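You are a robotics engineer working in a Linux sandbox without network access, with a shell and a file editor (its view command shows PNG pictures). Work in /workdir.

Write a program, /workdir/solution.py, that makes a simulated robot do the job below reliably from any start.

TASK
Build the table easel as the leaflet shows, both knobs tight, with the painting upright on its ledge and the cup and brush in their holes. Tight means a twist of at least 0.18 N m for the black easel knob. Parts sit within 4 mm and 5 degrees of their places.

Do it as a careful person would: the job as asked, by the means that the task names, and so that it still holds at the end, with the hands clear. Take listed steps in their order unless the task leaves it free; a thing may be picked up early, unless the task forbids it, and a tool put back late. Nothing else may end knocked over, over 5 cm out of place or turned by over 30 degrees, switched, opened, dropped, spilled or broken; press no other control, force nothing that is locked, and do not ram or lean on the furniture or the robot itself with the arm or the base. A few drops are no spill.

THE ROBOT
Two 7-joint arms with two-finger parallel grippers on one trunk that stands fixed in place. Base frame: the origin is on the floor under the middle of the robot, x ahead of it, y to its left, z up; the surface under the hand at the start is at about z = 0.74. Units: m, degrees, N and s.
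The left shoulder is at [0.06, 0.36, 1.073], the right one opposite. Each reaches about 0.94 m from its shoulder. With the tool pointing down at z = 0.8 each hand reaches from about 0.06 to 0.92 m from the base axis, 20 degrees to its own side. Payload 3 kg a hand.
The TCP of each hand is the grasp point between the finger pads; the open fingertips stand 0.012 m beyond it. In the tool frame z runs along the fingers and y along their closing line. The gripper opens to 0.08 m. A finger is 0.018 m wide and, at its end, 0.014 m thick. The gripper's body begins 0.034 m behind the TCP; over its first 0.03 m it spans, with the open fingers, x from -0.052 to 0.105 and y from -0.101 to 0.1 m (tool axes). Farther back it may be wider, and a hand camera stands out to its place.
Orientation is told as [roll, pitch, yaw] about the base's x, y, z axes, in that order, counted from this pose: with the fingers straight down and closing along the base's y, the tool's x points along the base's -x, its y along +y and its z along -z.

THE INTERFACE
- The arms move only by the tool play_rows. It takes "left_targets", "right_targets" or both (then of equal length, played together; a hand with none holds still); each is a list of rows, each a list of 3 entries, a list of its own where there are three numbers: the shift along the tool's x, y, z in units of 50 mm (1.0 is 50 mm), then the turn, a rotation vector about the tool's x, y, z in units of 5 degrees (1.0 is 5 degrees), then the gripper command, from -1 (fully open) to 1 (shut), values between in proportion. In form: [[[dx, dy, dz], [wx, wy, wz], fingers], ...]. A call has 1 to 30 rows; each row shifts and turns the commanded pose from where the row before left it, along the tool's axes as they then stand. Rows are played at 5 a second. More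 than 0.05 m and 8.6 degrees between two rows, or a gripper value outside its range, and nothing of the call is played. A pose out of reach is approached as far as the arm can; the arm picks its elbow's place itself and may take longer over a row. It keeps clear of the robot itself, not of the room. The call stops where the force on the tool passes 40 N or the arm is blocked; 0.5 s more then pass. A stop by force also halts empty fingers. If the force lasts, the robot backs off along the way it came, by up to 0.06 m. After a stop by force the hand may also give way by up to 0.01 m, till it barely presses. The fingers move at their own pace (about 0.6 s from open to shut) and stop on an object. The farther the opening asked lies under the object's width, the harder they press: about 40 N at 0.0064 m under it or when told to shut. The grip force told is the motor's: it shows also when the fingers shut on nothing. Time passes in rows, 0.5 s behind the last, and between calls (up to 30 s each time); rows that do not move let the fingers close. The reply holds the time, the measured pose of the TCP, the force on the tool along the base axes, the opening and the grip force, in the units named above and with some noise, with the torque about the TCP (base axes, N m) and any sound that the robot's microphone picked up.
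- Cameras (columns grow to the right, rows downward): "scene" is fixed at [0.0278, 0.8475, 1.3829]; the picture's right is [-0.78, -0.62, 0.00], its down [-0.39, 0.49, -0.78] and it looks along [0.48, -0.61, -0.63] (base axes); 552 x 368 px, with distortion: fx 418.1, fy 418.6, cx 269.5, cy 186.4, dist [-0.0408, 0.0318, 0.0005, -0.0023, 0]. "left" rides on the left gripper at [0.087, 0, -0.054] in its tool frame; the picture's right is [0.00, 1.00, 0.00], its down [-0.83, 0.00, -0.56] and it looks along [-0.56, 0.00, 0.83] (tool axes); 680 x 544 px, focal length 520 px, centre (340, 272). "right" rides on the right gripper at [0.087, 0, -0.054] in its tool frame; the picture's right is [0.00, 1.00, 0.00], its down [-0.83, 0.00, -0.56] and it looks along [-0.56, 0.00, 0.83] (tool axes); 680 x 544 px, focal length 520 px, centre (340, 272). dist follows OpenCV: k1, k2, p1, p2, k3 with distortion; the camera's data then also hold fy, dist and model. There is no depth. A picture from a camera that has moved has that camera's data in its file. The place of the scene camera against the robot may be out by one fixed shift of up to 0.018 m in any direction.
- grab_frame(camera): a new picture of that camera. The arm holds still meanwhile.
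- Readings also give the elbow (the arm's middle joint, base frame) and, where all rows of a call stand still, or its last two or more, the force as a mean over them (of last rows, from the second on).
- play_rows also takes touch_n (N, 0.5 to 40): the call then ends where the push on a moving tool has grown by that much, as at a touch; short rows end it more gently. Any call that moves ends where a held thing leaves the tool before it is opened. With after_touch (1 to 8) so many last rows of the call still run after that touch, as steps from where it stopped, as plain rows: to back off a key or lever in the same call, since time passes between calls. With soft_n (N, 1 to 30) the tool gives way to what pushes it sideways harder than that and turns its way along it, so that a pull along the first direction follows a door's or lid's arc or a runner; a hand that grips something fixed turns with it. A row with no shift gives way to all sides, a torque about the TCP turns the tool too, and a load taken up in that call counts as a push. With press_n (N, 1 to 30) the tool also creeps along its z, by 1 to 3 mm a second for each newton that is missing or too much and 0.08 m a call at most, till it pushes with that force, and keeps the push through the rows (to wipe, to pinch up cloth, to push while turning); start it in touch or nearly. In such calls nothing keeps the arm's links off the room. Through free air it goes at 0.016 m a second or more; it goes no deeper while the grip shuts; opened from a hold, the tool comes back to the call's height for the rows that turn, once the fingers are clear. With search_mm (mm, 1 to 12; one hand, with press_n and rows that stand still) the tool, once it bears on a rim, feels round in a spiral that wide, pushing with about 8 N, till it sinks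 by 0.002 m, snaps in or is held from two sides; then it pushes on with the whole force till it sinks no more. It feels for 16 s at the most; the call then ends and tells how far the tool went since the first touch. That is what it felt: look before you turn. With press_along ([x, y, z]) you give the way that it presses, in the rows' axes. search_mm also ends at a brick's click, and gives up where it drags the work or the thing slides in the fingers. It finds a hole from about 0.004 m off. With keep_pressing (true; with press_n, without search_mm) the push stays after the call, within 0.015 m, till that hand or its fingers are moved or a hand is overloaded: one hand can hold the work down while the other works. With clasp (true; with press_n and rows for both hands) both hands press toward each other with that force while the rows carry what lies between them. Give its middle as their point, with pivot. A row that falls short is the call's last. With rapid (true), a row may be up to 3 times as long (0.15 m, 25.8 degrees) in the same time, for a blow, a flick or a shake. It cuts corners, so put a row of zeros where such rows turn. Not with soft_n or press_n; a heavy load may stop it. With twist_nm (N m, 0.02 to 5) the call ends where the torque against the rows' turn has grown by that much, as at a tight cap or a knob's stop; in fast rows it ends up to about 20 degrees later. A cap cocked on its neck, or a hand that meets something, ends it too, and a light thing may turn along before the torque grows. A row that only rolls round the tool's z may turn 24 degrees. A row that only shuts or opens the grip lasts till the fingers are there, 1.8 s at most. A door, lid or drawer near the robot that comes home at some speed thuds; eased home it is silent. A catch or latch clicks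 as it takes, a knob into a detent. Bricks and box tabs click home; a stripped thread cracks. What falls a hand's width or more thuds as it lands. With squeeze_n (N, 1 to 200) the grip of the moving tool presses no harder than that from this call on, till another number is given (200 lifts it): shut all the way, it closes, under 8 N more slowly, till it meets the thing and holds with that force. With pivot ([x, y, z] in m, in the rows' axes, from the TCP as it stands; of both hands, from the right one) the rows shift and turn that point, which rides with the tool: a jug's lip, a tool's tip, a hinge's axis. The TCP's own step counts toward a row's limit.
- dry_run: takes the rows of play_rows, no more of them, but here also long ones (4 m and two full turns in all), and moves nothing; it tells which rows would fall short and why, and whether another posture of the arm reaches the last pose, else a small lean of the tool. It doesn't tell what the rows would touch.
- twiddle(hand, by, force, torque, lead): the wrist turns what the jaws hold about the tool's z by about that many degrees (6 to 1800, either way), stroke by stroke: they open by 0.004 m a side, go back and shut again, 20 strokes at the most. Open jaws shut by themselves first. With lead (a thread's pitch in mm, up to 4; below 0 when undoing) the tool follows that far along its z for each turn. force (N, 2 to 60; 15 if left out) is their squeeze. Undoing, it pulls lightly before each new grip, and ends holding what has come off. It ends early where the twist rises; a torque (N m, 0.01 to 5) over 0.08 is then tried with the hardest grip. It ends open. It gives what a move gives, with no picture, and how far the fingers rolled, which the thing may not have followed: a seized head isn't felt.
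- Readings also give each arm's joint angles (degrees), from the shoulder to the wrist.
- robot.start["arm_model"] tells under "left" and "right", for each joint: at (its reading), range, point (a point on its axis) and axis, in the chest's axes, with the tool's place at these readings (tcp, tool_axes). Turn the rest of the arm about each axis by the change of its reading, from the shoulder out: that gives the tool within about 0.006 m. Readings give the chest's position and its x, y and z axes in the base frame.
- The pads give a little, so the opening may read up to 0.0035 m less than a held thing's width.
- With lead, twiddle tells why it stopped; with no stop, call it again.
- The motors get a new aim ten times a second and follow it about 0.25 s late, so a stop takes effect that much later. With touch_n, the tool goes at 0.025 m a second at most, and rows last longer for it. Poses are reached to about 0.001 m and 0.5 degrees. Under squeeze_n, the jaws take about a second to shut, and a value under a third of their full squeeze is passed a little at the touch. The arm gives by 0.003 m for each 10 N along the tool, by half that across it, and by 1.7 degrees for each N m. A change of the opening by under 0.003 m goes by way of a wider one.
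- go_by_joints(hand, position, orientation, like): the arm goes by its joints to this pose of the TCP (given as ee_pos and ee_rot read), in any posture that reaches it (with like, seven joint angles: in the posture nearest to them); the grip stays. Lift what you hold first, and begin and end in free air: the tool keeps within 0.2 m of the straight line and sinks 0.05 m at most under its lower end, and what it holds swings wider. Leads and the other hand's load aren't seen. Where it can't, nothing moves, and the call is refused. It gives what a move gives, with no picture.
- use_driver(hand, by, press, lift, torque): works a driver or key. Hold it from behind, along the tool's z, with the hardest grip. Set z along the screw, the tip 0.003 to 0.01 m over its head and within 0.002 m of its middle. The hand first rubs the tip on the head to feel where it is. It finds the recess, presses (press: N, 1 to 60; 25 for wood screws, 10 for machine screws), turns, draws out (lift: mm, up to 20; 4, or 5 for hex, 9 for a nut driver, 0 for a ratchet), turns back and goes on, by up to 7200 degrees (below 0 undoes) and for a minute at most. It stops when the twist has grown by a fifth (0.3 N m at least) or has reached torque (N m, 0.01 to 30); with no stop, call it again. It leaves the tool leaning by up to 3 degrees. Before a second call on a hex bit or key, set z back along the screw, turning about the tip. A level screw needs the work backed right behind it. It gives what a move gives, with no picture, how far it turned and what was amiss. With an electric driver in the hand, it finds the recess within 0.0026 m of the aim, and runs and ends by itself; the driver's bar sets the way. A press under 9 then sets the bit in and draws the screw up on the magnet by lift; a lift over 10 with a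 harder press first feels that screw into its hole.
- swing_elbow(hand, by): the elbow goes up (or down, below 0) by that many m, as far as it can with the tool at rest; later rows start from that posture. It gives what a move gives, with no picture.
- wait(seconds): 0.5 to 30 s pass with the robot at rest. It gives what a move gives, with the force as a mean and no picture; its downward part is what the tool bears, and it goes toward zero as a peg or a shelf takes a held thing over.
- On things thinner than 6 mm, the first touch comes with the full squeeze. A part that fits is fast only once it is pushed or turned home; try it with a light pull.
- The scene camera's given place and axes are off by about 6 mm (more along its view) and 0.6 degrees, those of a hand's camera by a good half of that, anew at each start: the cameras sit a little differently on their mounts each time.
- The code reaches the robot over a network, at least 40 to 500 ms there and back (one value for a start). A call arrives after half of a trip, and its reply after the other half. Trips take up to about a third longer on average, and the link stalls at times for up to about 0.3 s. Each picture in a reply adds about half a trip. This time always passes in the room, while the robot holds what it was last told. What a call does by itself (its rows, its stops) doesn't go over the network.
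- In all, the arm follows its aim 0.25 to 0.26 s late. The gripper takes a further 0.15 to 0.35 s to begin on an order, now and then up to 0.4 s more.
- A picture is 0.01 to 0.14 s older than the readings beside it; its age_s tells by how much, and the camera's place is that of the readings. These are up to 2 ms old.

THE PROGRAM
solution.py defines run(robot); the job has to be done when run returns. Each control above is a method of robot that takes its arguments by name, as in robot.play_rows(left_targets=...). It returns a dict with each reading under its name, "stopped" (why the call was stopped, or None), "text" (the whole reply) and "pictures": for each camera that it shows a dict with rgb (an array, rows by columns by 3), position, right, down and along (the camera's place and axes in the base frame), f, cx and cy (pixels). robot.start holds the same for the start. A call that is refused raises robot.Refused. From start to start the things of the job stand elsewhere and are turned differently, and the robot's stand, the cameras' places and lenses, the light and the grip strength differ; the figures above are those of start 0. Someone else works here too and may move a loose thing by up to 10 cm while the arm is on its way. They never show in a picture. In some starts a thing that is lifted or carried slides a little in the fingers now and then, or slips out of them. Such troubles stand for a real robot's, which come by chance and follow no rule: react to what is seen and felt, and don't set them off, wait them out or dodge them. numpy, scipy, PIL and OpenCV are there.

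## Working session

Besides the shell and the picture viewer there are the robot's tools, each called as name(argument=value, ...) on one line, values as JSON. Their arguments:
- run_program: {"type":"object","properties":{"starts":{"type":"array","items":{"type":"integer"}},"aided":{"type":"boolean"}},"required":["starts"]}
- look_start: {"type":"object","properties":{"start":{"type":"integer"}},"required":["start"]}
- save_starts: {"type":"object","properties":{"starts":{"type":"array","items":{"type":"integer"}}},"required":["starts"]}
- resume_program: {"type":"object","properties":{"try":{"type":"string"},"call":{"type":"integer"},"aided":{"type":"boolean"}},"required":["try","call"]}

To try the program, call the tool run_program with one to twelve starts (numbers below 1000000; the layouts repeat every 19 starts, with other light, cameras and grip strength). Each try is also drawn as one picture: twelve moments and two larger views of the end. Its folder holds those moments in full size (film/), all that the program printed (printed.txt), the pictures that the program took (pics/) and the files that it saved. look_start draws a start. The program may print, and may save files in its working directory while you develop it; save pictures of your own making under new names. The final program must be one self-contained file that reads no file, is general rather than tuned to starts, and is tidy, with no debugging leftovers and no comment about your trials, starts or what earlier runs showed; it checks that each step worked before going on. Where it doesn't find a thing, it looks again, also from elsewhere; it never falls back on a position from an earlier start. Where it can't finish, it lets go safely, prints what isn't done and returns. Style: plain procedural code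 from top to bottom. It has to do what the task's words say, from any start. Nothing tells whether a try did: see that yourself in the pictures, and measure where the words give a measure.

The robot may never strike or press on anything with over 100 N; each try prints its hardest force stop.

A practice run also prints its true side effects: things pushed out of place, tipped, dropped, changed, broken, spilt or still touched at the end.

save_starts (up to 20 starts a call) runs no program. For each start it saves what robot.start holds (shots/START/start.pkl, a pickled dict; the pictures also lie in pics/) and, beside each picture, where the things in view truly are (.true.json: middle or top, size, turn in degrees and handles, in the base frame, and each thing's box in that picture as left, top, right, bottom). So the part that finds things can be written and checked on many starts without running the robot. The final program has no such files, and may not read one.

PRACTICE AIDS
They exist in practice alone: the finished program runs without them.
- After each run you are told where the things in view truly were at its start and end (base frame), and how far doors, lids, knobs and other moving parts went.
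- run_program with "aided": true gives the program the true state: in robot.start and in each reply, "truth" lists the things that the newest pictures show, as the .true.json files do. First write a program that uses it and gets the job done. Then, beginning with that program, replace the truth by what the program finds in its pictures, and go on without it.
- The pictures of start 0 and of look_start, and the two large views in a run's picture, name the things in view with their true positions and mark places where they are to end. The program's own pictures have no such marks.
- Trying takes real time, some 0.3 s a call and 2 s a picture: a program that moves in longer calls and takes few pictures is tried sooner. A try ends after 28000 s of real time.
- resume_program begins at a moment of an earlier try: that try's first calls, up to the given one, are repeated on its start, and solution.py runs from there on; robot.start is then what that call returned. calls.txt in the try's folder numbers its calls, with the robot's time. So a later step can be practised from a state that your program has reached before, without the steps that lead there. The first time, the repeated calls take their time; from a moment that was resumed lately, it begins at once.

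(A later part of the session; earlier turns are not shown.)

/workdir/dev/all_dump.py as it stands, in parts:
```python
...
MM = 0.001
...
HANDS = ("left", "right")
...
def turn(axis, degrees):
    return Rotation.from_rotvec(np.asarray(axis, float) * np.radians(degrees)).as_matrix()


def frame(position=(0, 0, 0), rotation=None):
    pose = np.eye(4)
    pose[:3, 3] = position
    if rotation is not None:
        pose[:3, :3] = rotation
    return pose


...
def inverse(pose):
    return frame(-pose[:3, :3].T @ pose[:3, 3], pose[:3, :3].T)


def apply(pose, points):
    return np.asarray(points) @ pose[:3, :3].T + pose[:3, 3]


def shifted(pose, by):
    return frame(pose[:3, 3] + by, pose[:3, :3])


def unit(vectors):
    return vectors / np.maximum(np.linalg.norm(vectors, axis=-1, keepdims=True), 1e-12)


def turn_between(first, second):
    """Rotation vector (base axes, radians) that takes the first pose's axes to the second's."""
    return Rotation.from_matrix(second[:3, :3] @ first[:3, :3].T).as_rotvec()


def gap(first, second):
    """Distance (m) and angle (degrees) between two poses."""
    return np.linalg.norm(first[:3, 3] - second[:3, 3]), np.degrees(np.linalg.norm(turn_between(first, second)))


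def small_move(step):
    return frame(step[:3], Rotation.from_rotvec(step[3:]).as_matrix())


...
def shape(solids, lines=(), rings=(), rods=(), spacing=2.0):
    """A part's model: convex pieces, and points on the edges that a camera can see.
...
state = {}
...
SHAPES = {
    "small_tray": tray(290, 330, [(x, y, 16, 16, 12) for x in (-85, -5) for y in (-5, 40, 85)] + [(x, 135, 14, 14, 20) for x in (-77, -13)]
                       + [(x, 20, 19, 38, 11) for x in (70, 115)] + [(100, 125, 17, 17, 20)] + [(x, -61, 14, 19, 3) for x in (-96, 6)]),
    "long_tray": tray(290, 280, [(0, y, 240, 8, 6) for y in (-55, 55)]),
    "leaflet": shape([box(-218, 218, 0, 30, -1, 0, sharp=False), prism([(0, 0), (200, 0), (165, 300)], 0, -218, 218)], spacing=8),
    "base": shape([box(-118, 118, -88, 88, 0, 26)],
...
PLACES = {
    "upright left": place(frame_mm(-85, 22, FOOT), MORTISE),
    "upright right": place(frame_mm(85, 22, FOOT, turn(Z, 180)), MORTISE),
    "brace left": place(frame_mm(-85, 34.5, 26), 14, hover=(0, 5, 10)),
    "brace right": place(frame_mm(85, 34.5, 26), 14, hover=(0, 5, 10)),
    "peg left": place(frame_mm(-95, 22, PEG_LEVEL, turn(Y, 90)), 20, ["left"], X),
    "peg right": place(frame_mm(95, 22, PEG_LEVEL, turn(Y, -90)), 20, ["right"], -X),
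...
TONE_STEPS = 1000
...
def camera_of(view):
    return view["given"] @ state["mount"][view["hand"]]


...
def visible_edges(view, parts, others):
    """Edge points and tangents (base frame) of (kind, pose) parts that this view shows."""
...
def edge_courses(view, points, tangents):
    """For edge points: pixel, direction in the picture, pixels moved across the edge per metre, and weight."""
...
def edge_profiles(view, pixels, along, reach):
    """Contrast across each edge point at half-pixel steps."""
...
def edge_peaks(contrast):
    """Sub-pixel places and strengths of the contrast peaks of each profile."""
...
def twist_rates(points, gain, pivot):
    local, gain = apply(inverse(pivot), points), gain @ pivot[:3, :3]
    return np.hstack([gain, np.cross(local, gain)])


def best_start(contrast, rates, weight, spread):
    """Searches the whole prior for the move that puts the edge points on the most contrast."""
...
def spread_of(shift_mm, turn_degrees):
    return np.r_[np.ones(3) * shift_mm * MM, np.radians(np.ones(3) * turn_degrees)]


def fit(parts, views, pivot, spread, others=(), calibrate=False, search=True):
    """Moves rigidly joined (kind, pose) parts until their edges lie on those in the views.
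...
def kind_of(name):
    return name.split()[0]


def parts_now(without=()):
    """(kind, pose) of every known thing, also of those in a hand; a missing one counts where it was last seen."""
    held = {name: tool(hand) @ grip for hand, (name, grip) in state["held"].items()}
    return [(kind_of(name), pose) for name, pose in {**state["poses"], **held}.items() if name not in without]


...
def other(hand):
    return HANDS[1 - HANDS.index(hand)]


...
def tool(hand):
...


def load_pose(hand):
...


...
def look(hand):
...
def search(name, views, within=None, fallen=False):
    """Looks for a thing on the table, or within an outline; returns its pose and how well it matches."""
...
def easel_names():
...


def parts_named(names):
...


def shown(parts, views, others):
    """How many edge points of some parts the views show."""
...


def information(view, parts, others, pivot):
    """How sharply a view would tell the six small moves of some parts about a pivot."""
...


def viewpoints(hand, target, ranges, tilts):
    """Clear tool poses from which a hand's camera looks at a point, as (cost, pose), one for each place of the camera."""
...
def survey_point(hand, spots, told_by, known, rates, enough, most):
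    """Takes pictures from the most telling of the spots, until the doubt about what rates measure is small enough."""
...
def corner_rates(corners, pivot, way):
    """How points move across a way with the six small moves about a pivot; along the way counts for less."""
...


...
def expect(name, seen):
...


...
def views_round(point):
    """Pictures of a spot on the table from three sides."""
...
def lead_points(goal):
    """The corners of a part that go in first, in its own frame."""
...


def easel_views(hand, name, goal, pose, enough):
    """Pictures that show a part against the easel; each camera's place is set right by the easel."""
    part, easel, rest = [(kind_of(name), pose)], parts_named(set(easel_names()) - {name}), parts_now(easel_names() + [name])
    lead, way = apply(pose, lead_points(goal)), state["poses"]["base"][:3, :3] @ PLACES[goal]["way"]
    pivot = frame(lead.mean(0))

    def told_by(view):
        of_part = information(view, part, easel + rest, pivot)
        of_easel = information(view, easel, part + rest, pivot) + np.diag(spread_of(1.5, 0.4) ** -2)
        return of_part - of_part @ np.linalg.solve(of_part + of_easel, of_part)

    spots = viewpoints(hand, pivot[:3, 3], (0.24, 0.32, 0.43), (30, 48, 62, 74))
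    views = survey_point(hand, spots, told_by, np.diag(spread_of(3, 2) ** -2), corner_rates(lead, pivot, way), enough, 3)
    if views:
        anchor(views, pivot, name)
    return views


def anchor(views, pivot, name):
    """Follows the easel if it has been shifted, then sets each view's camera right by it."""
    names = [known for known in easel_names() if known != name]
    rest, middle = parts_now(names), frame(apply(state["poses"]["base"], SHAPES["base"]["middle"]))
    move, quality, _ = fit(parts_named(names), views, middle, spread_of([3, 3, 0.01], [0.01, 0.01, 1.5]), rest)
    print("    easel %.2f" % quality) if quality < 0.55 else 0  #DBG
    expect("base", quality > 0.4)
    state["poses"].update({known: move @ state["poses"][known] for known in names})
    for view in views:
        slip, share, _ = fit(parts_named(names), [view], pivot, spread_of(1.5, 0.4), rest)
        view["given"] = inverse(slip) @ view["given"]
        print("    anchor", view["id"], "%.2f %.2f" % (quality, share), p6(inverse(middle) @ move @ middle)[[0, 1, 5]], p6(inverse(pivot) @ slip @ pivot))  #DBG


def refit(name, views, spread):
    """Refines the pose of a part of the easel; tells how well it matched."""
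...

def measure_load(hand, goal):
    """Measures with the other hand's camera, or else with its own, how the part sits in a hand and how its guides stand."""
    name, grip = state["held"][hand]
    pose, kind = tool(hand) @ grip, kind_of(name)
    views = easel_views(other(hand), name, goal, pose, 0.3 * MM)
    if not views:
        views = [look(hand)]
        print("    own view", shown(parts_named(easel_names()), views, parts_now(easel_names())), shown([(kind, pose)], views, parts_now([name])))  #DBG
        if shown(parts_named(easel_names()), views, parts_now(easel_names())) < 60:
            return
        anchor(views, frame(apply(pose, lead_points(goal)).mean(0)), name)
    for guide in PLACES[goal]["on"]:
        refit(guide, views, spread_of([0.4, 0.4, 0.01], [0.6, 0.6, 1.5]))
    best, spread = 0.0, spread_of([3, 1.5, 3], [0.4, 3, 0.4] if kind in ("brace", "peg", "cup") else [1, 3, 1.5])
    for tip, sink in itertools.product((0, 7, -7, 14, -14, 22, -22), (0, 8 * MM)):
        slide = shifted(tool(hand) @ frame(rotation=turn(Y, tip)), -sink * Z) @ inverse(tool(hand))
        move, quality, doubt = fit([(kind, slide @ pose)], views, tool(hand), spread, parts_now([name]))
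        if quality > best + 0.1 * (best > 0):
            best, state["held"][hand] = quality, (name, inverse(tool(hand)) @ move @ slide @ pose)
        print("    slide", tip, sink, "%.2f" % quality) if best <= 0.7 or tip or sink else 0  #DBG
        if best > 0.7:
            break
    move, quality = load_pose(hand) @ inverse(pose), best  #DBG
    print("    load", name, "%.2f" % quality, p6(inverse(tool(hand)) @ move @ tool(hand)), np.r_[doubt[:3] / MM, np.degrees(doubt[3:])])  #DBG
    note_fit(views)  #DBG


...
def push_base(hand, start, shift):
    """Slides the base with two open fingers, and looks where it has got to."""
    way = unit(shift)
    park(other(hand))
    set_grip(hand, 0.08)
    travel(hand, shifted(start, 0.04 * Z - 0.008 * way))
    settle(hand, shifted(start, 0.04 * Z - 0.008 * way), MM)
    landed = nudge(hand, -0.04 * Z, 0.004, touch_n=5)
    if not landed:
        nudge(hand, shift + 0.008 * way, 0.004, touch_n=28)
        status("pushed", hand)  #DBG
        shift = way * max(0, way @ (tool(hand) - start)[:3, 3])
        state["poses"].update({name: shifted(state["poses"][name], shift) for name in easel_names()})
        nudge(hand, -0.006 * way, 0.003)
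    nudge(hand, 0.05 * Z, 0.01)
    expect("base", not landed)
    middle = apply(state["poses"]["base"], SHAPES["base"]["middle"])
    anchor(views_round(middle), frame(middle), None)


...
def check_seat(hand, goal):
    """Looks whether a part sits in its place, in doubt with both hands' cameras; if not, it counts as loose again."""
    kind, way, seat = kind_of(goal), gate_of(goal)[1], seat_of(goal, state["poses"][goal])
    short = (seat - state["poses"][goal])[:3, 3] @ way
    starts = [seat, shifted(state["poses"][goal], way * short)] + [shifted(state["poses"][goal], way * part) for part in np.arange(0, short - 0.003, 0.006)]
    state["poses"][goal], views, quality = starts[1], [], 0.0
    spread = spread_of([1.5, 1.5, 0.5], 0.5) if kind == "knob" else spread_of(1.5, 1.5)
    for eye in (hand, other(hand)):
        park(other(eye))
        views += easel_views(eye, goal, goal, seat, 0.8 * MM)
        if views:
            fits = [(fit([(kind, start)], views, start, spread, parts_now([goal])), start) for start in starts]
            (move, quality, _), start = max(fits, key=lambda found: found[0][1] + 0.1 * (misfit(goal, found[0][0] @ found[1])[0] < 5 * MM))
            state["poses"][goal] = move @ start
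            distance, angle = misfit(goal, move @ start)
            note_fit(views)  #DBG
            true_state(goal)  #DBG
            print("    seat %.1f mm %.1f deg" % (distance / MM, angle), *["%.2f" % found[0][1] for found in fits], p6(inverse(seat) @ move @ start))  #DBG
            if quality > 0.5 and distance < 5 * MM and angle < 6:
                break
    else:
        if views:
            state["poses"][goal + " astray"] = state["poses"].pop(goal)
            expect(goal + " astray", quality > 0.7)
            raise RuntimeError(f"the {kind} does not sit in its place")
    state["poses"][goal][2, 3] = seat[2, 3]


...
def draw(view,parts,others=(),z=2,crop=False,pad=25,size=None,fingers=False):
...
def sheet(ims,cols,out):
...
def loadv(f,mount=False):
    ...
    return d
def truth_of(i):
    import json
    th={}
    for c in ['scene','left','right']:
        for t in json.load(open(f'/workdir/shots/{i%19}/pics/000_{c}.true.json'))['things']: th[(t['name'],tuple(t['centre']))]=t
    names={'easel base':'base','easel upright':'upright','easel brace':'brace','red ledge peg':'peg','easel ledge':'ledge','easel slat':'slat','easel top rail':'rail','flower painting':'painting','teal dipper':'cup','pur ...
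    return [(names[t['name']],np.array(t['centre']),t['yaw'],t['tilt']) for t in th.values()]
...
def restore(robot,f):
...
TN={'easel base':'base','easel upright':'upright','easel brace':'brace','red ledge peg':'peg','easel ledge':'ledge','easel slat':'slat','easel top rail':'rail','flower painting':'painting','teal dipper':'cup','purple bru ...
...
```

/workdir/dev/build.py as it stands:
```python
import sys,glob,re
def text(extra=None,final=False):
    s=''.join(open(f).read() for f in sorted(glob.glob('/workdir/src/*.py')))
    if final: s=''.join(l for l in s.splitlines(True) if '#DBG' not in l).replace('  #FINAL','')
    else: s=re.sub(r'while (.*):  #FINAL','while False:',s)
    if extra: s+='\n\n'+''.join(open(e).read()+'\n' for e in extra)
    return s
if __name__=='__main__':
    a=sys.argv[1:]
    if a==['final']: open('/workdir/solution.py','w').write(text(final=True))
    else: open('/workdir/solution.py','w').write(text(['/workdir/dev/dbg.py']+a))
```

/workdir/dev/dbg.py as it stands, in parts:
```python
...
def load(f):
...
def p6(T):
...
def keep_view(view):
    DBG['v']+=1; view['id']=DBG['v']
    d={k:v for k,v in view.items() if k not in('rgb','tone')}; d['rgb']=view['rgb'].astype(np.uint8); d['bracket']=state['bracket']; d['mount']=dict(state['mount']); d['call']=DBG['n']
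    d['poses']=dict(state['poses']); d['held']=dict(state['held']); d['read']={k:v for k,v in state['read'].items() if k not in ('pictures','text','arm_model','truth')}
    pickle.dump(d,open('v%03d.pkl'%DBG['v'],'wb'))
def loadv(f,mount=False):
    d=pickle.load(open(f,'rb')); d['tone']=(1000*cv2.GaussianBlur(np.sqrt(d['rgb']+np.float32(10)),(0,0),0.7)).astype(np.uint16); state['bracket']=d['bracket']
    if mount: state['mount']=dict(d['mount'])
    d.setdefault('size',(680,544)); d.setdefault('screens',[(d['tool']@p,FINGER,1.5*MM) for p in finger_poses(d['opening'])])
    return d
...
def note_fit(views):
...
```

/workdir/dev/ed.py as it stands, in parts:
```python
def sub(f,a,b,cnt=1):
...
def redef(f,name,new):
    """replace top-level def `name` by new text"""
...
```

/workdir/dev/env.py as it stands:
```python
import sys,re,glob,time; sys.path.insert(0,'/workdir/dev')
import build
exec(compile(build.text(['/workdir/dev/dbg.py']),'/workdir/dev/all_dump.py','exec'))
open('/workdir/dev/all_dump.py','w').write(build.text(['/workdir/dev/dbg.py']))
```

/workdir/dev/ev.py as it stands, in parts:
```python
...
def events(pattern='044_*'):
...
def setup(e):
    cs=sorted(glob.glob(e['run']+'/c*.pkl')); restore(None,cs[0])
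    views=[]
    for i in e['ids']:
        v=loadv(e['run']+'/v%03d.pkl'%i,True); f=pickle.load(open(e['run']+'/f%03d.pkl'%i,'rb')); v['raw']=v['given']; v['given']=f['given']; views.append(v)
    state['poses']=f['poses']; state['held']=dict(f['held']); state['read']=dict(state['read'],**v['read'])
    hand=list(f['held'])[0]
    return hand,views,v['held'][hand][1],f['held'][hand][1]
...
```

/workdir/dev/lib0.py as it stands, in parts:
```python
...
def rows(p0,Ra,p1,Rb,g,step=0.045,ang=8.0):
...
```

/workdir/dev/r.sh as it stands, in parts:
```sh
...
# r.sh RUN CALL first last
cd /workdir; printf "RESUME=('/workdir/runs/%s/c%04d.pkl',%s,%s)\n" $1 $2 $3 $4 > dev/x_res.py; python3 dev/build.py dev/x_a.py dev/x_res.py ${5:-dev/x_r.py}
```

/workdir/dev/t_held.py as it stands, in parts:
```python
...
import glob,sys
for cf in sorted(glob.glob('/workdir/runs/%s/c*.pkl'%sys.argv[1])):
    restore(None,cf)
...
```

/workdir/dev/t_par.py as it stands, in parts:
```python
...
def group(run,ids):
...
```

```bash
cd /workdir/dev; export OMP_NUM_THREADS=1 OPENBLAS_NUM_THREADS=1; cat > t_bias.py <<'E'
from ev import *
import collections
def tone(rgb,g,s=0.7):
    x=(rgb+np.float32(10))/265
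    return (np.clip(cv2.GaussianBlur(x**g,(0,0),s),0,1)*16.3*1000).astype(np.uint16)
res=collections.defaultdict(list)
for e in events():
    kind=kind_of(e['name'])
    if kind not in('rail','ledge','upright','slat') : continue
    hand,views,g0,g1=setup(e); parts=[(kind,tool(hand)@g1)]+parts_named(easel_names()); rest=parts_now(easel_names()+[e['name']])
    for v in views:
        pts,tan=visible_edges(v,parts,rest); px,al,gain,w=edge_courses(v,pts,tan)
        ac=al[:,::-1]*(1,-1); grey=v['rgb'].mean(2).astype(np.float32)
        a,b=[cv2.remap(grey,(px+s*3*ac).astype(np.float32)[None],None,cv2.INTER_LINEAR)[0] for s in(1,-1)]
        pol=np.log((a+10)/(b+10)); strong=np.abs(pol)>0.6
        for g in (0.5,1,1.5,2.2):
            v['tone']=tone(v['rgb'],g); c=edge_profiles(v,px,al,3); pl,st=edge_peaks(c+0)
            k=(c[:,1:-1]*(st>0)).argmax(1); r=pl[np.arange(len(k)),k]; ok=strong&(np.abs(r)<2)&(st.max(1)>0)
            R=twist_rates(pts,gain,frame(pts.mean(0)))[ok]; A=np.column_stack([R,np.sign(pol[ok])])
            if ok.sum()>100:
                x=np.linalg.lstsq(A,r[ok],rcond=None)[0]; res[(e['run'][-2:],v['hand'],g)].append((x[-1],np.std(r[ok]-A@x)))
for key in sorted({k[:2] for k in res}):
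    if len(res[key+(1,)])>2: print(*key,len(res[key+(1,)]),' | '.join('%.2f %.2f'%tuple(np.median(res[key+(g,)],axis=0)) for g in (0.5,1,1.5,2.2)))
E
python3 t_bias.py; grep -n "tone\|TONE" ../src/*.py | cut -c1-150
```

```text
19 right 3 -0.14 0.28 | -0.05 0.26 | 0.03 0.26 | 0.11 0.26
22 right 18 -0.14 0.59 | -0.03 0.59 | 0.01 0.57 | 0.07 0.56
24 left 12 -0.19 0.45 | -0.12 0.45 | -0.06 0.44 | 0.02 0.45
24 right 9 -0.15 0.44 | -0.09 0.45 | -0.03 0.46 | 0.03 0.49
25 left 9 -0.13 0.57 | -0.07 0.55 | -0.00 0.53 | 0.05 0.54
25 right 9 -0.05 0.53 | -0.00 0.54 | 0.06 0.53 | 0.14 0.53
28 right 3 -0.09 0.44 | 0.01 0.44 | 0.11 0.44 | 0.21 0.45
29 left 3 -0.27 0.56 | -0.15 0.54 | -0.04 0.56 | 0.06 0.56
29 right 23 -0.15 0.60 | -0.11 0.62 | -0.07 0.63 | -0.01 0.65
30 left 12 -0.25 0.48 | -0.15 0.49 | -0.06 0.49 | 0.03 0.52
30 right 6 0.01 0.48 | 0.06 0.49 | 0.09 0.51 | 0.13 0.51
31 left 3 -0.23 0.53 | -0.12 0.55 | -0.07 0.53 | -0.01 0.55
31 right 16 -0.22 0.50 | -0.08 0.49 | 0.02 0.47 | 0.13 0.47
34 left 3 -0.33 0.49 | -0.20 0.51 | -0.08 0.52 | 0.03 0.53
34 right 15 -0.18 0.54 | -0.06 0.53 | 0.04 0.50 | 0.14 0.51
37 left 3 -0.24 0.45 | -0.14 0.48 | -0.06 0.51 | 0.03 0.55
37 right 3 -0.15 0.48 | -0.07 0.49 | -0.01 0.49 | 0.07 0.49
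../src/30_fit.py:4:TONE_STEPS = 1000
../src/30_fit.py:97:    tones = 0
../src/30_fit.py:100:        tones = tones + cv2.remap(view["tone"], grid, None, cv2.INTER_LINEAR, borderMode=cv2.BORDER_REPLICATE) / np.float32(3 * T
../src/30_fit.py:101:    slope = tones[:, 2:] - tones[:, :-2]
../src/40_motion.py:206:    view["tone"] = (TONE_STEPS * cv2.GaussianBlur(np.sqrt(view["rgb"] + np.float32(10)), (0, 0), 0.7)).astype(np.uint16)
```

```bash
cd /workdir/dev; export OMP_NUM_THREADS=1 OPENBLAS_NUM_THREADS=1; cat > t_peg.py <<'E'
from env import *
import glob,sys,re
for run in sys.argv[1:]:
    lab={int(m.group(1)):m.group(2) for m in re.finditer(r'== call (\d+) (.*?) t=',open('/workdir/runs/%s/dev.txt'%run).read())}
    out=[]
    for cf in sorted(glob.glob('/workdir/runs/%s/c*.pkl'%run)):
        restore(None,cf)
        if 'peg left' not in state['poses'] or lab.get(DBG['n'],'').startswith(('relay','detour')): continue
        tr=state['read'].get('truth') or []; tr=tr['things'] if isinstance(tr,dict) else tr
        b=[t for t in tr if t['name']=='easel base']
        B=frame(np.array(b[0]['centre'])-0.013*Z,turn(Z,b[0]['yaw'])) if b else state['poses']['base']
        P=[apply(inverse(B),t['centre'])*1000 for t in tr if TN.get(t['name'])=='peg']; P=[p for p in P if abs(p[1]-22)<8]
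        l=[ '%.1f'%(-p[0]-96) for p in P if p[0]<0]; r=['%.1f'%(p[0]-96) for p in P if p[0]>0]
        if l or r: out.append('%s@%.0f %s/%s'%(lab.get(DBG['n'],'').replace('done ','')[:9],state['read']['clock'],*(l or['-']),*(r or['-'])))
    print(run[-2:],'; '.join(out))
E
python3 t_peg.py 044_start22 044_start24 044_start25 044_start29 044_start30 044_start31 044_start34
```

```text
22 peg left@1072 0.1/-; peg right@1216 0.1/0.7; ledge pla@1315 1.1/0.7; slat low@1405 1.1/0.8; slat midd@1550 1.2/0.8; slat high@1635 1.2/0.8; rail plac@1726 1.2/1.8; caught@1850 1.2/1.8; knob left@1952 2.3/3.8; trouble@1987 2.3/3.8; caught@2171 5.3/5.9; knob righ@2280 8.3/7.9; painting @2347 8.3/7.9; brush pla@2418 9.3/8.9; cup place@2505 10.3/9.9
24 peg left@728 0.4/-; peg right@853 0.4/0.0; ledge pla@938 0.4/0.0; slat low@1036 0.4/1.0; slat midd@1163 1.3/1.4; slat high@1294 1.3/1.4; rail plac@1388 1.3/1.4; caught@1440 1.3/2.3; knob left@1545 3.5/3.6; trouble@1742 3.5/4.9; trouble@1849 4.4/6.3; trouble@1950 6.6/10.7; painting @2054 6.6/10.7; trouble@2081 6.6/10.7; trouble@2124 6.6/10.7; cup place@2207 6.6/12.1
25 peg left@728 0.0/-; peg right@827 0.0/0.3; trouble@982 0.0/0.3; ledge pla@1103 0.0/1.3; slat low@1213 0.0/1.3; slat midd@1394 1.0/1.3; trouble@1405 1.0/1.3; rail plac@1526 1.0/1.3; caught@1586 1.0/2.3; knob left@1697 2.0/3.3; caught@1788 2.0/3.3; knob righ@1897 4.0/4.3; painting @1989 4.0/4.3; brush pla@2086 4.0/4.3; cup place@2173 4.6/3.8
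29 peg left@706 0.7/109.9; trouble@745 0.7/-; peg right@880 0.7/-0.2; ledge pla@966 0.7/0.8; slat low@1068 0.7/-0.1; slat midd@1218 0.6/1.8; slat high@1366 1.6/1.8; trouble@1496 2.6/0.8; trouble@1613 2.6/0.8; trouble@1725 3.6/0.8
30 peg left@654 0.0/-; peg right@750 0.0/0.0; ledge pla@838 0.0/0.0; slat low@936 1.0/0.0; slat midd@1069 1.0/0.0; slat high@1157 1.0/1.0; rail plac@1238 2.0/1.0; trouble@1252 2.0/1.0; caught@1345 1.0/1.0; knob left@1448 2.0/2.0; trouble@1595 3.0/4.0; trouble@1705 4.0/4.0; trouble@1826 4.0/6.0; painting @1912 4.0/6.0; brush pla@1988 5.0/6.0; cup place@2056 5.0/6.0
31 peg left@794 0.3/-; peg right@983 0.3/0.1; ledge pla@1106 0.3/0.1; slat low@1209 0.3/0.1; slat midd@1367 1.3/0.9; slat high@1503 1.3/0.9; rail plac@1609 2.3/1.0; caught@1684 2.3/1.9; knob left@1804 3.3/3.0; trouble@2029 4.3/4.0; trouble@2154 6.3/6.9; trouble@2283 10.5/13.8; painting @2392 10.4/13.8; brush pla@2494 11.5/13.8; cup place@2578 13.5/13.8
34 peg left@678 0.0/134.4; peg right@821 0.0/2.7; ledge pla@913 0.3/2.7; slat low@1007 0.3/2.5; slat midd@1172 0.3/3.7; slat high@1316 0.3/3.7; rail plac@1448 1.2/4.7; caught@1564 1.2/4.7; knob left@1665 2.9/6.6; trouble@1812 4.2/10.7; trouble@1931 6.3/14.9; caught@1983 7.3/-; knob righ@2089 12.6/-; painting @2154 13.9/-; trouble@2237 13.9/-; brush pla@2319 13.9/-; cup place@2388 13.9/-
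```

```bash
cd /workdir/dev; cp -r ../src ../src_c7; cat ed.py; cat > e1.py <<'E'
from ed import *
sub('30','TONE_STEPS = 1000\n','LIGHT_STEPS = 15\n')
redef('30','edge_profiles','''def light_of(rgb):
    """A picture's light, on the scale on which blur spreads an edge evenly to both sides."""
    return (LIGHT_STEPS * cv2.GaussianBlur((rgb + np.float32(10)) ** 1.5, (0, 0), 0.7)).astype(np.uint16)


def steepness(tones):
    slope = tones[:, 2:] - tones[:, :-2]
    grey = slope.mean(-1, keepdims=True)
    return np.sqrt(grey[..., 0] ** 2 + 3 * ((slope - grey) ** 2).sum(-1))


def edge_profiles(view, pixels, along, reach):
    """The light across each edge point at half-pixel steps."""
    across = along[:, ::-1] * (1, -1)
    steps = np.arange(-2 * reach - 1, 2 * reach + 2) / 2
    light = 0
    for offset in (-1.5, 0, 1.5):
        grid = (pixels[:, None] + steps[:, None] * across[:, None] + offset * along[:, None]).astype(np.float32)
        light = light + cv2.remap(view["light"], grid, None, cv2.INTER_LINEAR, borderMode=cv2.BORDER_REPLICATE) / np.float32(3 * LIGHT_STEPS)
    return light
''')
redef('30','edge_peaks','''def edge_peaks(light):
    """Sub-pixel places and strengths of the steps in each profile."""
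    slope, contrast = steepness(light), steepness(np.cbrt(light))[:, 1:-1]
    left, middle, right = slope[:, :-2], slope[:, 1:-1], slope[:, 2:]
    is_peak = (middle >= left) & (middle > right) & (contrast > 0.07)
    fine = 0.5 * (left - right) / np.minimum(left - 2 * middle + right, -1e-6)
    places = (np.arange(middle.shape[1]) - (middle.shape[1] - 1) / 2 + np.clip(fine, -1, 1)) / 2
    return places, np.where(is_peak, contrast ** 2 / (contrast ** 2 + 0.25 ** 2), 0)
''')
redef('30','fit','''def fit(parts, views, pivot, spread, others=(), calibrate=False, search=True, play=None):
    """Moves rigidly joined (kind, pose) parts until their edges lie on those in the views.

    spread is how far they may be off, along and about the pivot's axes, and play how far each view may be off by itself.
    With calibrate the cameras' mounts are fitted too. Returns the move (base frame) and the share of edge points that match.
    """
    step, views = np.zeros(6), [dict(view) for view in views]
    hands = [hand for hand in HANDS if calibrate and any(view["hand"] == hand for view in views)]
    slips = np.zeros((0 if play is None else len(views), 6))
    prior = np.concatenate([spread] + [spread_of(4, 0.5)] * len(hands) + [play] * len(slips))
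    stages = ([None] if search else []) + ([8.0, 5.0, 3.0] if calibrate else [4.0] * (play is not None)) + [2.0, 1.2, 0.8]
    for scale in stages:
        move = pivot @ small_move(step) @ inverse(pivot)
        placed = [(kind, move @ pose) for kind, pose in parts]
        reach = 36 if scale is None else int(2.5 * scale + 3)
        light, rates, weight = [], [], []
        for index, view in enumerate(views):
            points, tangents = visible_edges(view, placed, others)
            if len(points):
                pixels, along, gain, share = edge_courses(view, points, tangents)
                own = twist_rates(points, gain, shifted(pivot, pivot[:3, :3] @ step[:3]))
                mounts = [-twist_rates(points, gain, camera_of(view)) * (hand == view["hand"]) for hand in hands]
                light.append(edge_profiles(view, pixels, along, reach))
                rates.append(np.hstack([own] + mounts + [own * (k == index) for k in range(len(slips))]))
                weight.append(share)
        if sum(map(len, weight)) < 12:
            return np.eye(4), 0.0
        light, rates, weight = np.vstack(light), np.vstack(rates), np.concatenate(weight)
        if scale is None:
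            step = best_start(steepness(np.cbrt(light)), rates[:, :6], weight, spread)
            continue
        places, strength = edge_peaks(light)
        mounts = [np.r_[state["mount"][hand][:3, 3], turn_between(np.eye(4), state["mount"][hand])] for hand in hands]
        so_far, change = np.concatenate([step, *mounts, *slips]), np.zeros(len(prior))
        for _ in range(8):
            miss = places - (rates @ change)[:, None]
            match = strength * np.exp(-0.5 * (miss / scale) ** 2)
            chosen = np.arange(len(miss)), match.argmax(1)
            trust = match[chosen] * weight / max(1.0, 0.5 * scale) ** 2 * min(1.0, 300 / weight.sum()) ** 0.5
            normal = rates.T @ (rates * trust[:, None]) + np.diag(prior ** -2)
            change = np.linalg.solve(normal, rates.T @ (trust * places[chosen]) - so_far / prior ** 2)
        step = np.r_[step[:3] + change[:3], (Rotation.from_rotvec(change[3:6]) * Rotation.from_rotvec(step[3:])).as_rotvec()]
        for hand, extra in zip(hands, change[6:].reshape(-1, 6)):
            state["mount"][hand] = state["mount"][hand] @ small_move(extra)
        for view, slip, extra in zip(views, slips, change[6:].reshape(-1, 6)):
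            view["given"] = pivot @ small_move(-extra) @ inverse(pivot) @ view["given"]
            slip += extra
    return pivot @ small_move(step) @ inverse(pivot), (weight * (match[chosen] > 0.2)).sum() / weight.sum()
''')
sub('40','''    view["tone"] = (TONE_STEPS * cv2.GaussianBlur(np.sqrt(view["rgb"] + np.float32(10)), (0, 0), 0.7)).astype(np.uint16)''','''    view["light"] = light_of(view["rgb"])''')
E
python3 e1.py; cd ../src; grep -n "= fit(\|(fit(\|, doubt\|quality, _" *.py | cut -c1-170
```

```text
def sub(f,a,b,cnt=1):
    f='/workdir/src/'+[x for x in __import__('os').listdir('/workdir/src') if x.startswith(f)][0] if len(f)==2 else f
    s=open(f).read(); assert a in s,(f,a); open(f,'w').write(s.replace(a,b) if cnt==0 else s.replace(a,b,cnt))
def redef(f,name,new):
    """replace top-level def `name` by new text"""
    import re
    f='/workdir/src/'+[x for x in __import__('os').listdir('/workdir/src') if x.startswith(f)][0]
    s=open(f).read(); a=s.index('\ndef %s('%name)+1
    m=re.search(r'\n\n\n|\n*\Z',s[a:]); b=a+m.start()
    open(f,'w').write(s[:a]+new.strip('\n')+s[b:] if new.strip() else s[:a]+s[b:].lstrip('\n'))
50_find.py:100:    move, quality, _ = fit([(kind, pose)], views, pivot_of(kind, pose), spread, others, search=search)
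70_see.py:158:    move, quality, _ = fit(parts_named(names), views, middle, spread_of([3, 3, 0.01], [0.01, 0.01, 1.5]), rest)
70_see.py:163:        slip, share, _ = fit(parts_named(names), [view], pivot, spread_of(1.5, 0.4), rest)
70_see.py:171:    move, quality, _ = fit([(kind_of(name), pose)], views, pose, spread, parts_now([name]))
70_see.py:193:        move, quality, doubt = fit([(kind, slide @ pose)], views, tool(hand), spread, parts_now([name]))
70_see.py:213:    move, quality, _ = fit([("stud", pose)], views, pose, spread_of([0.01, 0.01, 1], [0.7, 0.7, 0.01]), others)
70_see.py:219:    move, quality, doubt = fit([("knob", load_pose(hand))], views[1:], tool(hand), spread_of([2, 1, 1.5], [0.5, 2, 0.01]), parts_now([name]))
80_work.py:339:            fits = [(fit([(kind, start)], views, start, spread, parts_now([goal])), start) for start in starts]
80_work.py:340:            (move, quality, _), start = max(fits, key=lambda found: found[0][1] + 0.1 * (misfit(goal, found[0][0] @ found[1])[0] < 5 * MM))
90_run.py:14:        move, _, _ = fit([("base", base)], views, pivot_of("base", base), spread_of([3, 3, 0.01], [0.01, 0.01, 1]),
```

```bash
cd /workdir/dev; export OMP_NUM_THREADS=1 OPENBLAS_NUM_THREADS=1; cat > e2.py <<'E'
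from ed import *
sub('50','move, quality, _ = fit(','move, quality = fit(',0)
sub('70','move, quality, _ = fit(','move, quality = fit(',0)
sub('70','slip, share, _ = fit(','slip, share = fit(')
sub('80','(move, quality, _), start','(move, quality), start')
sub('90','move, _, _ = fit(','move, _ = fit(')
redef('70','easel_views','''def easel_views(hand, name, goal, pose, enough):
    """The pictures that best show a part against the easel."""
    part, easel, rest = [(kind_of(name), pose)], parts_named(set(easel_names()) - {name}), parts_now(easel_names() + [name])
    lead, way = apply(pose, lead_points(goal)), state["poses"]["base"][:3, :3] @ PLACES[goal]["way"]
    pivot = frame(lead.mean(0))

    def told_by(view):
        of_part = information(view, part, easel + rest, pivot)
        of_easel = information(view, easel, part + rest, pivot) + np.diag(spread_of(1.5, 0.4) ** -2)
        return of_part - of_part @ np.linalg.solve(of_part + of_easel, of_part)

    spots = viewpoints(hand, pivot[:3, 3], (0.24, 0.32, 0.43), (30, 48, 62, 74))
    return survey_point(hand, spots, told_by, np.diag(spread_of(3, 2) ** -2), corner_rates(lead, pivot, way), enough, 3)
''')
redef('70','anchor','''def anchor(views, point, name=None):
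    """Follows the easel if it has been shifted, then sets each view's camera right by it, round a point of interest."""
    names = [known for known in easel_names() if known != name]
    rest, middle = parts_now(names), frame(apply(state["poses"]["base"], SHAPES["base"]["middle"]))
    views = [view for view in views if shown(parts_named(names), [view], rest) > 60]
    if not views:
        return
    move, quality = fit(parts_named(names), views, middle, spread_of([3, 3, 0.01], [0.01, 0.01, 1.5]), rest, play=spread_of(0.8, 0.2))
    print("    easel %.2f" % quality) if quality < 0.55 else 0  #DBG
    expect("base", quality > 0.4)
    state["poses"].update({known: move @ state["poses"][known] for known in names})
    for view in views:
        slip, share = fit(parts_named(names), [view], frame(point), spread_of(1.5, 0.4), rest)
        view["given"] = inverse(slip) @ view["given"]
        print("    anchor", view["id"], "%.2f %.2f" % (quality, share), p6(inverse(middle) @ move @ middle)[[0, 1, 5]], p6(inverse(frame(point)) @ slip @ frame(point)))  #DBG
''')
redef('70','measure_load','''def fit_load(hand, views):
    """Refines how the part sits in a hand; only if it does not match near there may it have slid or tipped far."""
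    name, pose = state["held"][hand][0], load_pose(hand)
    kind, others, best = kind_of(name), parts_now([name]), -1.0
    firm = [0.4, 1, 0.4] if kind in ("brace", "peg", "cup") else [1, 1, 1.2]
    slides = [(0, 0, 1.5)] + list(itertools.product((0, 7, -7, 14, -14, 22, -22), (0, 8 * MM), [4]))
    for tip, sink, doubt in slides:
        slide = shifted(tool(hand) @ frame(rotation=turn(Y, tip)), -sink * Z) @ inverse(tool(hand))
        spread = spread_of([doubt, 1.3, doubt], np.multiply(firm, (1, doubt, 1)))
        move, quality = fit([(kind, slide @ pose)], views, tool(hand), spread, others, play=spread_of(0.6, 0.2))
        if quality > best + 0.1:
            best, state["held"][hand] = quality, (name, inverse(tool(hand)) @ move @ slide @ pose)
        print("    slide", tip, sink, "%.2f" % quality) if best <= 0.75 or doubt > 2 else 0  #DBG
        if best > 0.75 or shown([(kind, pose)], views, others) < 60:
            break
    print("    load", name, "%.2f" % best, p6(inverse(tool(hand)) @ load_pose(hand) @ inverse(pose) @ tool(hand)), *[shown([(kind, pose)], [view], others) for view in views])  #DBG


def measure_load(hand, goal):
    """Measures with both hands' cameras how the part sits in a hand and how its guides stand."""
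    name, pose = state["held"][hand][0], load_pose(hand)
    true_load(hand, goal)  #DBG
    views = easel_views(other(hand), name, goal, pose, 0.3 * MM) + [look(hand)]
    anchor(views, apply(pose, lead_points(goal)).mean(0), name)
    for guide in PLACES[goal]["on"]:
        refit(guide, views, spread_of([0.4, 0.4, 0.01], [0.6, 0.6, 1.5]))
    fit_load(hand, views)
    true_load(hand, goal)  #DBG
    note_fit(views)  #DBG
''')
sub('80','anchor(views_round(middle), frame(middle), None)','anchor(views_round(middle), middle)')
sub('80','''        views += easel_views(eye, goal, goal, seat, 0.8 * MM)
''','''        fresh = easel_views(eye, goal, goal, seat, 0.8 * MM)
        anchor(fresh, apply(seat, lead_points(goal)).mean(0), goal)
        views += fresh
''')
sub('dbg.py',"d['tone']=(1000*cv2.GaussianBlur(np.sqrt(d['rgb']+np.float32(10)),(0,0),0.7)).astype(np.uint16)","d['light']=light_of(d['rgb'])")
sub('dbg.py',"not in('rgb','tone')","not in('rgb','light')")
sub('dbg.py',"('pictures','text','arm_model','truth')","('pictures','text','arm_model')")
open('dbg.py','a').write('''def load_error(hand,goal,tr):
    B=state['poses']['base']; out=[]
    for kind,p in [(kind_of(goal),load_pose(hand))]+[(kind_of(g),state['poses'][g]) for g in PLACES[goal]['on'] or ['base']]:
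        m=apply(p,SHAPES[kind]['middle']); c=[(m-t['centre'])@B[:3,:3]*1000 for t in tr if TN.get(t['name'])==kind]
        e=min(c,key=np.linalg.norm) if c else np.full(3,np.nan); out.append(e if np.linalg.norm(e)<40 else np.full(3,np.nan))
    return out
def true_load(hand,goal):
    tr=state['read'].get('truth') or []; tr=tr['things'] if isinstance(tr,dict) else tr
    if tr: print('    ERR',goal,*[e.round(1) for e in load_error(hand,goal,tr)])
''')
E
python3 e2.py; grep -n "'tone'\|\"tone\"" *.py | cut -c1-100 | head; cat > t_ml.py <<'E'
from ev import *
import env,sys
G=env.__dict__; G['print']=lambda *a,**k:None
cases={'19':(67,70),'22':(46,48),'23':(20,),'25':(72,),'28':(74,77),'29':(116,119,122)}
for e in events():
    r=e['run'][-2:]
    if e['ids'][0] not in cases.get(r,()): continue
    hand,views,g0,g1=setup(e); last=pickle.load(open(e['run']+'/v%03d.pkl'%e['ids'][-1],'rb'))
    L=open(e['run']+'/dev.txt').read(); i=L.index(e['line']); goal=re.search(r'\n([a-z]+ [a-z]+): ',L[i:]).group(1); n=int(re.search(r'== call (\d+)',L[i:]).group(1))
    d=pickle.load(open(e['run']+'/c%04d.pkl'%n,'rb'))[0]; tr=d['read']['truth']; tr=tr['things'] if isinstance(tr,dict) else tr
    def show():
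        keep=state['read']; state['read']=d['read']; o=load_error(hand,goal,tr); state['read']=keep
        return ' '.join(str((o[0]-g).round(1)[[0,1] if kind_of(goal)!='peg' else [1,2]]) for g in o[1:])
    old=show()
    state['poses']=dict(last['poses']); state['held']=dict(last['held']); before=show()
    for v in views: v['given']=v['raw']
    name=state['held'][hand][0]
    anchor(views,apply(load_pose(hand),lead_points(goal)).mean(0),name)
    for guide in PLACES[goal]['on']: refit(guide,views,spread_of([0.4,0.4,0.01],[0.6,0.6,1.5]))
    fit_load(hand,views)
    print(r,e['ids'][0],goal,'before',before,'old',old,'new',show())
E
python3 t_ml.py
```

```text
all_dump.py:417:        tones = tones + cv2.remap(view["tone"], grid, None, cv2.INTER_LINEAR, border
all_dump.py:880:    view["tone"] = (TONE_STEPS * cv2.GaussianBlur(np.sqrt(view["rgb"] + np.float32(1
all_dump.py:2162:    d={k:v for k,v in view.items() if k not in('rgb','tone')}; d['rgb']=view['rgb']
all_dump.py:2166:    d=pickle.load(open(f,'rb')); d['tone']=(1000*cv2.GaussianBlur(np.sqrt(d['rgb']+
e1.py:82:sub('40','''    view["tone"] = (TONE_STEPS * cv2.GaussianBlur(np.sqrt(view["rgb"] + np.floa
e2.py:73:sub('dbg.py',"d['tone']=(1000*cv2.GaussianBlur(np.sqrt(d['rgb']+np.float32(10)),(0,0),0.7))
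e2.py:74:sub('dbg.py',"not in('rgb','tone')","not in('rgb','light')")
t_bias.py:17:            v['tone']=tone(v['rgb'],g); c=edge_profiles(v,px,al,3); pl,st=edge_peaks(c+
19 67 peg right before [-1.4  0.2] old [-2.5  2.7] new [-3.5  1.8]
19 70 peg right before [-1.   1.4] old [ 2.2 -4.3] new [-1.5  1.4]
22 46 upright right before [-3.4  0.6] old [-3.6  2.4] new [-3.3  1.8]
22 48 upright right before [-5.2  2.1] old [-4.4  0.4] new [-2.8  1.5]
23 20 upright left before [-1.6  0.8] old [-7.   1.5] new [-2.6  0.5]
25 72 ledge placed before [3.1 1.7] [1.4 0.5] old [2.9 2. ] [1.  0.1] new [2.9 1.8] [1.  0.8]
28 74 peg right before [ 1.  -2.4] old [ 2.3 -5.9] new [-0.6 -2.4]
28 77 peg right before [ 2.5 -3.9] old [-0.8  2.9] new [ 0.8 -2.2]
29 116 rail placed before [-0.9  0.5] [ 1.6 -0.3] old [-5.  -0.3] [-2.3 -0.6] new [-6.1 -1.6] [-3.4 -0.5]
29 119 rail placed before [-5.5 -0.5] [-3.8 -0.7] old [-4.1 -1. ] [-2.5 -0.7] new [-5.7 -2.6] [-4.1 -1.6]
29 122 rail placed before [-4.7 -0.6] [-3.1 -0.4] old [-3.5 -0.3] [-2.3 -0.4] new [-4.6 -1.6] [-3.5 -1. ]
```

```bash
cd /workdir/dev; export OMP_NUM_THREADS=1 OPENBLAS_NUM_THREADS=1; cat > t_v.py <<'E'
from ev import *
for e in events('044_start29'):
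    if e['ids'][0] not in (119,): continue
    hand,views,g0,g1=setup(e); T=tool(hand); B=state['poses']['base']; others=parts_now([e['name']])
    print('mount',p6(state['mount']['right']),p6(state['mount']['left']))
    true=shifted(T@g1,-B[:3,:3]@np.array([-2.8,0.3,-0.3])*MM)
    print('true',p6(inverse(B)@true))
    for v in views:
        v['given']=v['raw']; c=camera_of(v)
        for kind,p in [('rail',true),('base',B),('ledge',state['poses']['ledge placed']),('slat',state['poses']['slat high']),('upright',state['poses']['upright left']),('upright',state['poses']['upright right'])]:
            piv=frame(apply(p,SHAPES[kind]['middle']),c[:3,:3])
            move,q=fit([(kind,p)],[v],piv,spread_of([3,3,8],1),[o for o in parts_now() if not (o[0]==kind and gap(o[1],p)[0]<0.01)])
            print(v['id'],kind,'%.2f'%q,p6(inverse(piv)@move@piv),'dist %.0f'%(1000*np.linalg.norm(piv[:3,3]-c[:3,3])))
    sheet([draw(v,[('rail',true)],others,crop=True,size=600) for v in views],3,'a.png')
E
python3 t_v.py
```

```text
mount [-1.05  0.77 -0.4   0.68  0.34  0.01] [ 2.65  0.12 -4.23  0.12 -0.14  0.15]
true [  0.62  19.3  234.16   0.75   0.22   0.07]
119 rail 0.99 [-0.52 -0.29  6.57 -0.98 -0.46  0.4 ] dist 311
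119 base 0.99 [-0.56 -0.85  5.93 -0.31  0.74  0.21] dist 439
119 ledge 0.98 [-0.23 -1.14  3.67 -0.38  0.32  0.78] dist 388
119 slat 1.00 [ 0.88 -1.59  6.8   0.01  0.   -1.02] dist 335
119 upright 0.99 [-0.79  0.3   6.33 -0.21 -0.37  0.08] dist 433
119 upright 0.99 [ 0.8  -1.17  2.49 -0.27 -0.22 -0.19] dist 309
120 rail 0.99 [-0.61  0.66  4.89 -0.4   0.68  0.88] dist 310
120 base 1.00 [ 0.49 -0.5   3.18  0.39  0.31 -0.27] dist 433
120 ledge 0.88 [-0.31 -0.57  2.19  0.3   0.41  1.23] dist 385
120 slat 1.00 [-0.29  0.31 -0.17 -0.07 -0.09 -0.23] dist 335
120 upright 1.00 [ 0.14 -0.12  0.96  0.09 -0.02 -1.1 ] dist 440
120 upright 0.99 [-0.21 -0.   -2.49 -0.66 -0.11  0.32] dist 301
121 rail 0.99 [-0.73 -0.1   3.68 -1.06 -0.43  0.25] dist 313
121 base 0.99 [-0.15  1.39  1.78  0.17  0.14  0.06] dist 444
121 ledge 0.93 [ 0.3  -1.3   4.23 -2.11 -0.23  0.73] dist 392
121 slat 0.95 [ 0.32 -0.38  3.8   0.23  0.08 -0.96] dist 335
121 upright 0.98 [-2.14  0.17  7.08  0.1  -0.49  0.12] dist 417
121 upright 1.00 [ 1.66 -0.94  4.18  0.1  -0.46 -0.63] dist 331
```

View /workdir/dev/a.png

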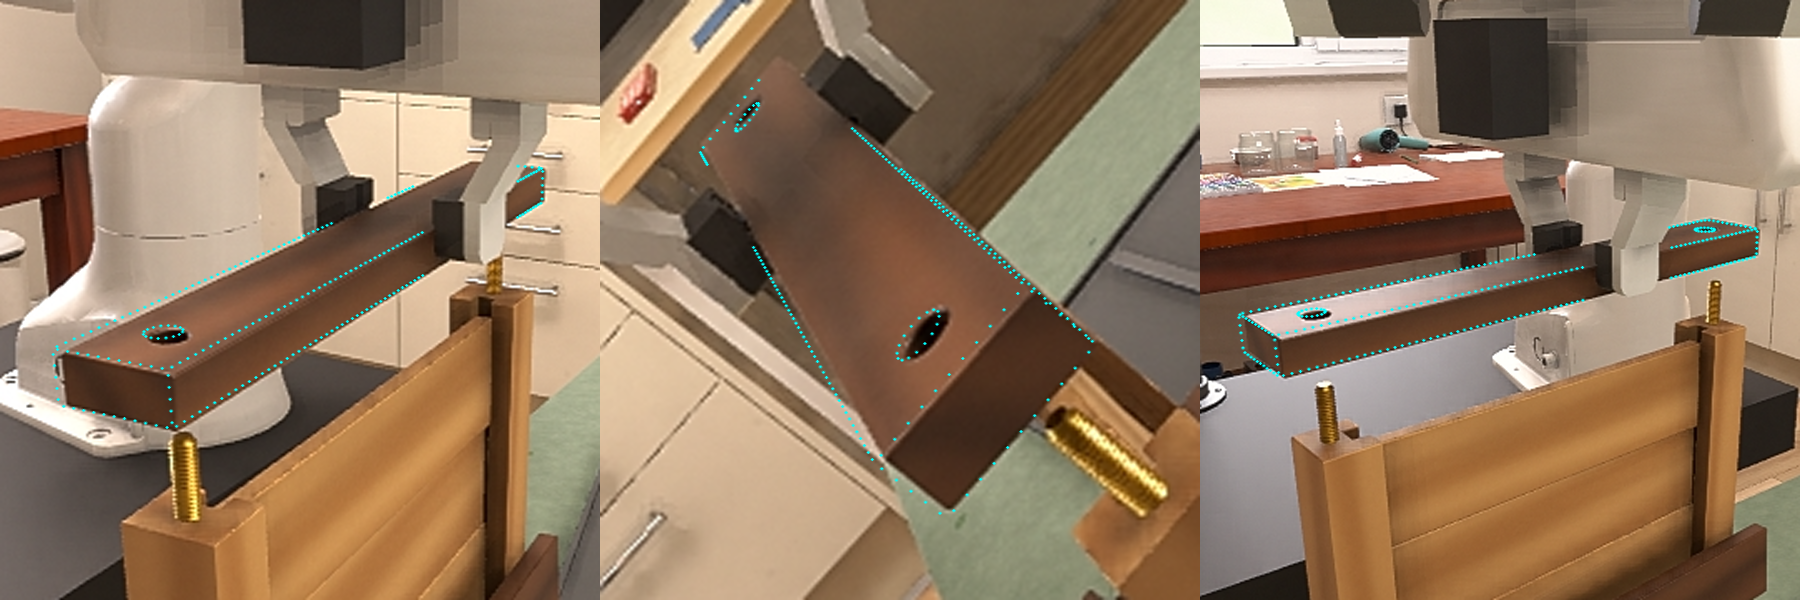

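```bash
cd /workdir/dev; export OMP_NUM_THREADS=1 OPENBLAS_NUM_THREADS=1; cat > t_depth.py <<'E'
from env import *
import glob,sys
for run in sys.argv[1:]:
    run='/workdir/runs/'+run; cs=sorted(glob.glob(run+'/c*.pkl')); rows={h:[] for h in HANDS}
    restore(None,cs[0]); mount=dict(state['mount'])
    for f in sorted(glob.glob(run+'/v*.pkl')):
        v=loadv(f); state['mount']=dict(mount)
        P=v['poses'] or dict(state['poses']); keep=state['poses']; state['poses']=dict(P); state['held']={}
        if 'base' in P:
            B=P['base']; others=parts_now(['base']); c=camera_of(v)
            if shown([('base',B)],[v],others)>170:
                piv=frame(apply(B,SHAPES['base']['middle']),c[:3,:3])
                move,q=fit([('base',B)],[v],piv,spread_of([3,3,8],0.7),others)
                if q>0.8:
                    d=inverse(c)@piv; m=(inverse(piv)@move@piv)[:3,3]
                    rows[v['hand']].append((d[2,3]*1000,np.degrees(np.arccos(-v['tool'][2,2])),m@unit(d[:3,3])*1000))
        state['poses']=keep
    for h in HANDS:
        r=np.array(rows[h])
        if len(r)<4: continue
        cell=lambda k:'%.1f±%.1f(%d)'%(np.median(r[k,2]),r[k,2].std(),k.sum()) if k.any() else '-'
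        print(run[-2:],h,'mz %.1f'%(mount[h][2,3]*1000),'near',cell(r[:,0]<350),'mid',cell((r[:,0]>=350)&(r[:,0]<480)),'far',cell(r[:,0]>=480),'| tilt<35',cell(r[:,1]<35),'>35',cell(r[:,1]>=35))
E
time python3 t_depth.py 044_start29 044_start25 044_start34 044_start22 044_start30 044_start31 044_start24
```

```text
29 left mz -4.2 near 0.2±1.2(22) mid 1.2±1.8(4) far 0.1±0.4(3) | tilt<35 0.4±1.2(22) >35 0.1±1.6(7)
29 right mz -0.4 near 0.3±1.5(10) mid 0.6±1.6(12) far 1.8±1.1(10) | tilt<35 0.9±1.5(24) >35 1.8±1.5(8)
25 left mz 0.2 near 0.0±0.7(12) mid 0.8±1.5(10) far 0.9±0.5(11) | tilt<35 0.6±1.2(21) >35 0.7±0.7(12)
25 right mz 1.0 near 0.4±2.0(17) mid 0.7±1.1(11) far 0.8±1.7(6) | tilt<35 0.7±1.8(28) >35 0.3±1.3(6)
34 left mz -4.3 near 0.7±0.6(17) mid 0.1±1.3(17) far 0.5±1.0(7) | tilt<35 0.4±1.0(36) >35 -0.2±1.3(5)
34 right mz -2.7 near 0.9±1.9(18) mid 0.2±1.5(10) far 2.1±1.0(10) | tilt<35 1.0±1.6(31) >35 1.9±2.4(7)
22 left mz 1.2 near 0.3±0.9(22) mid 0.6±1.2(18) far 1.0±0.8(7) | tilt<35 0.6±1.1(36) >35 0.4±1.0(11)
22 right mz -7.0 near 0.5±4.1(17) mid 0.7±1.1(10) far 1.9±2.5(21) | tilt<35 1.2±2.9(33) >35 1.3±3.5(15)
30 left mz 2.0 near 0.1±0.5(13) mid 0.5±1.3(16) far 0.3±1.0(10) | tilt<35 0.6±1.1(25) >35 -0.2±0.8(14)
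30 right mz 4.0 near 0.1±0.9(17) mid -0.2±1.6(14) far 1.2±1.0(3) | tilt<35 0.3±1.4(28) >35 -0.4±0.7(6)
31 left mz -0.6 near 0.1±1.8(19) mid 0.4±1.5(16) far -0.1±0.8(3) | tilt<35 0.1±1.9(29) >35 -0.2±0.6(9)
31 right mz -2.0 near 0.6±0.7(18) mid 0.3±0.8(8) far 0.6±2.0(14) | tilt<35 0.6±1.3(33) >35 0.0±0.7(7)
24 left mz -3.3 near 0.6±0.5(16) mid 1.2±0.8(13) far 0.8±0.3(7) | tilt<35 0.8±0.5(24) >35 0.9±0.8(12)
24 right mz -2.6 near 0.5±0.7(26) mid 0.7±0.7(12) far 1.1±1.4(7) | tilt<35 0.5±0.9(40) >35 0.6±0.6(5)
real	0m34.192s
user	0m28.261s
sys	0m1.402s
```

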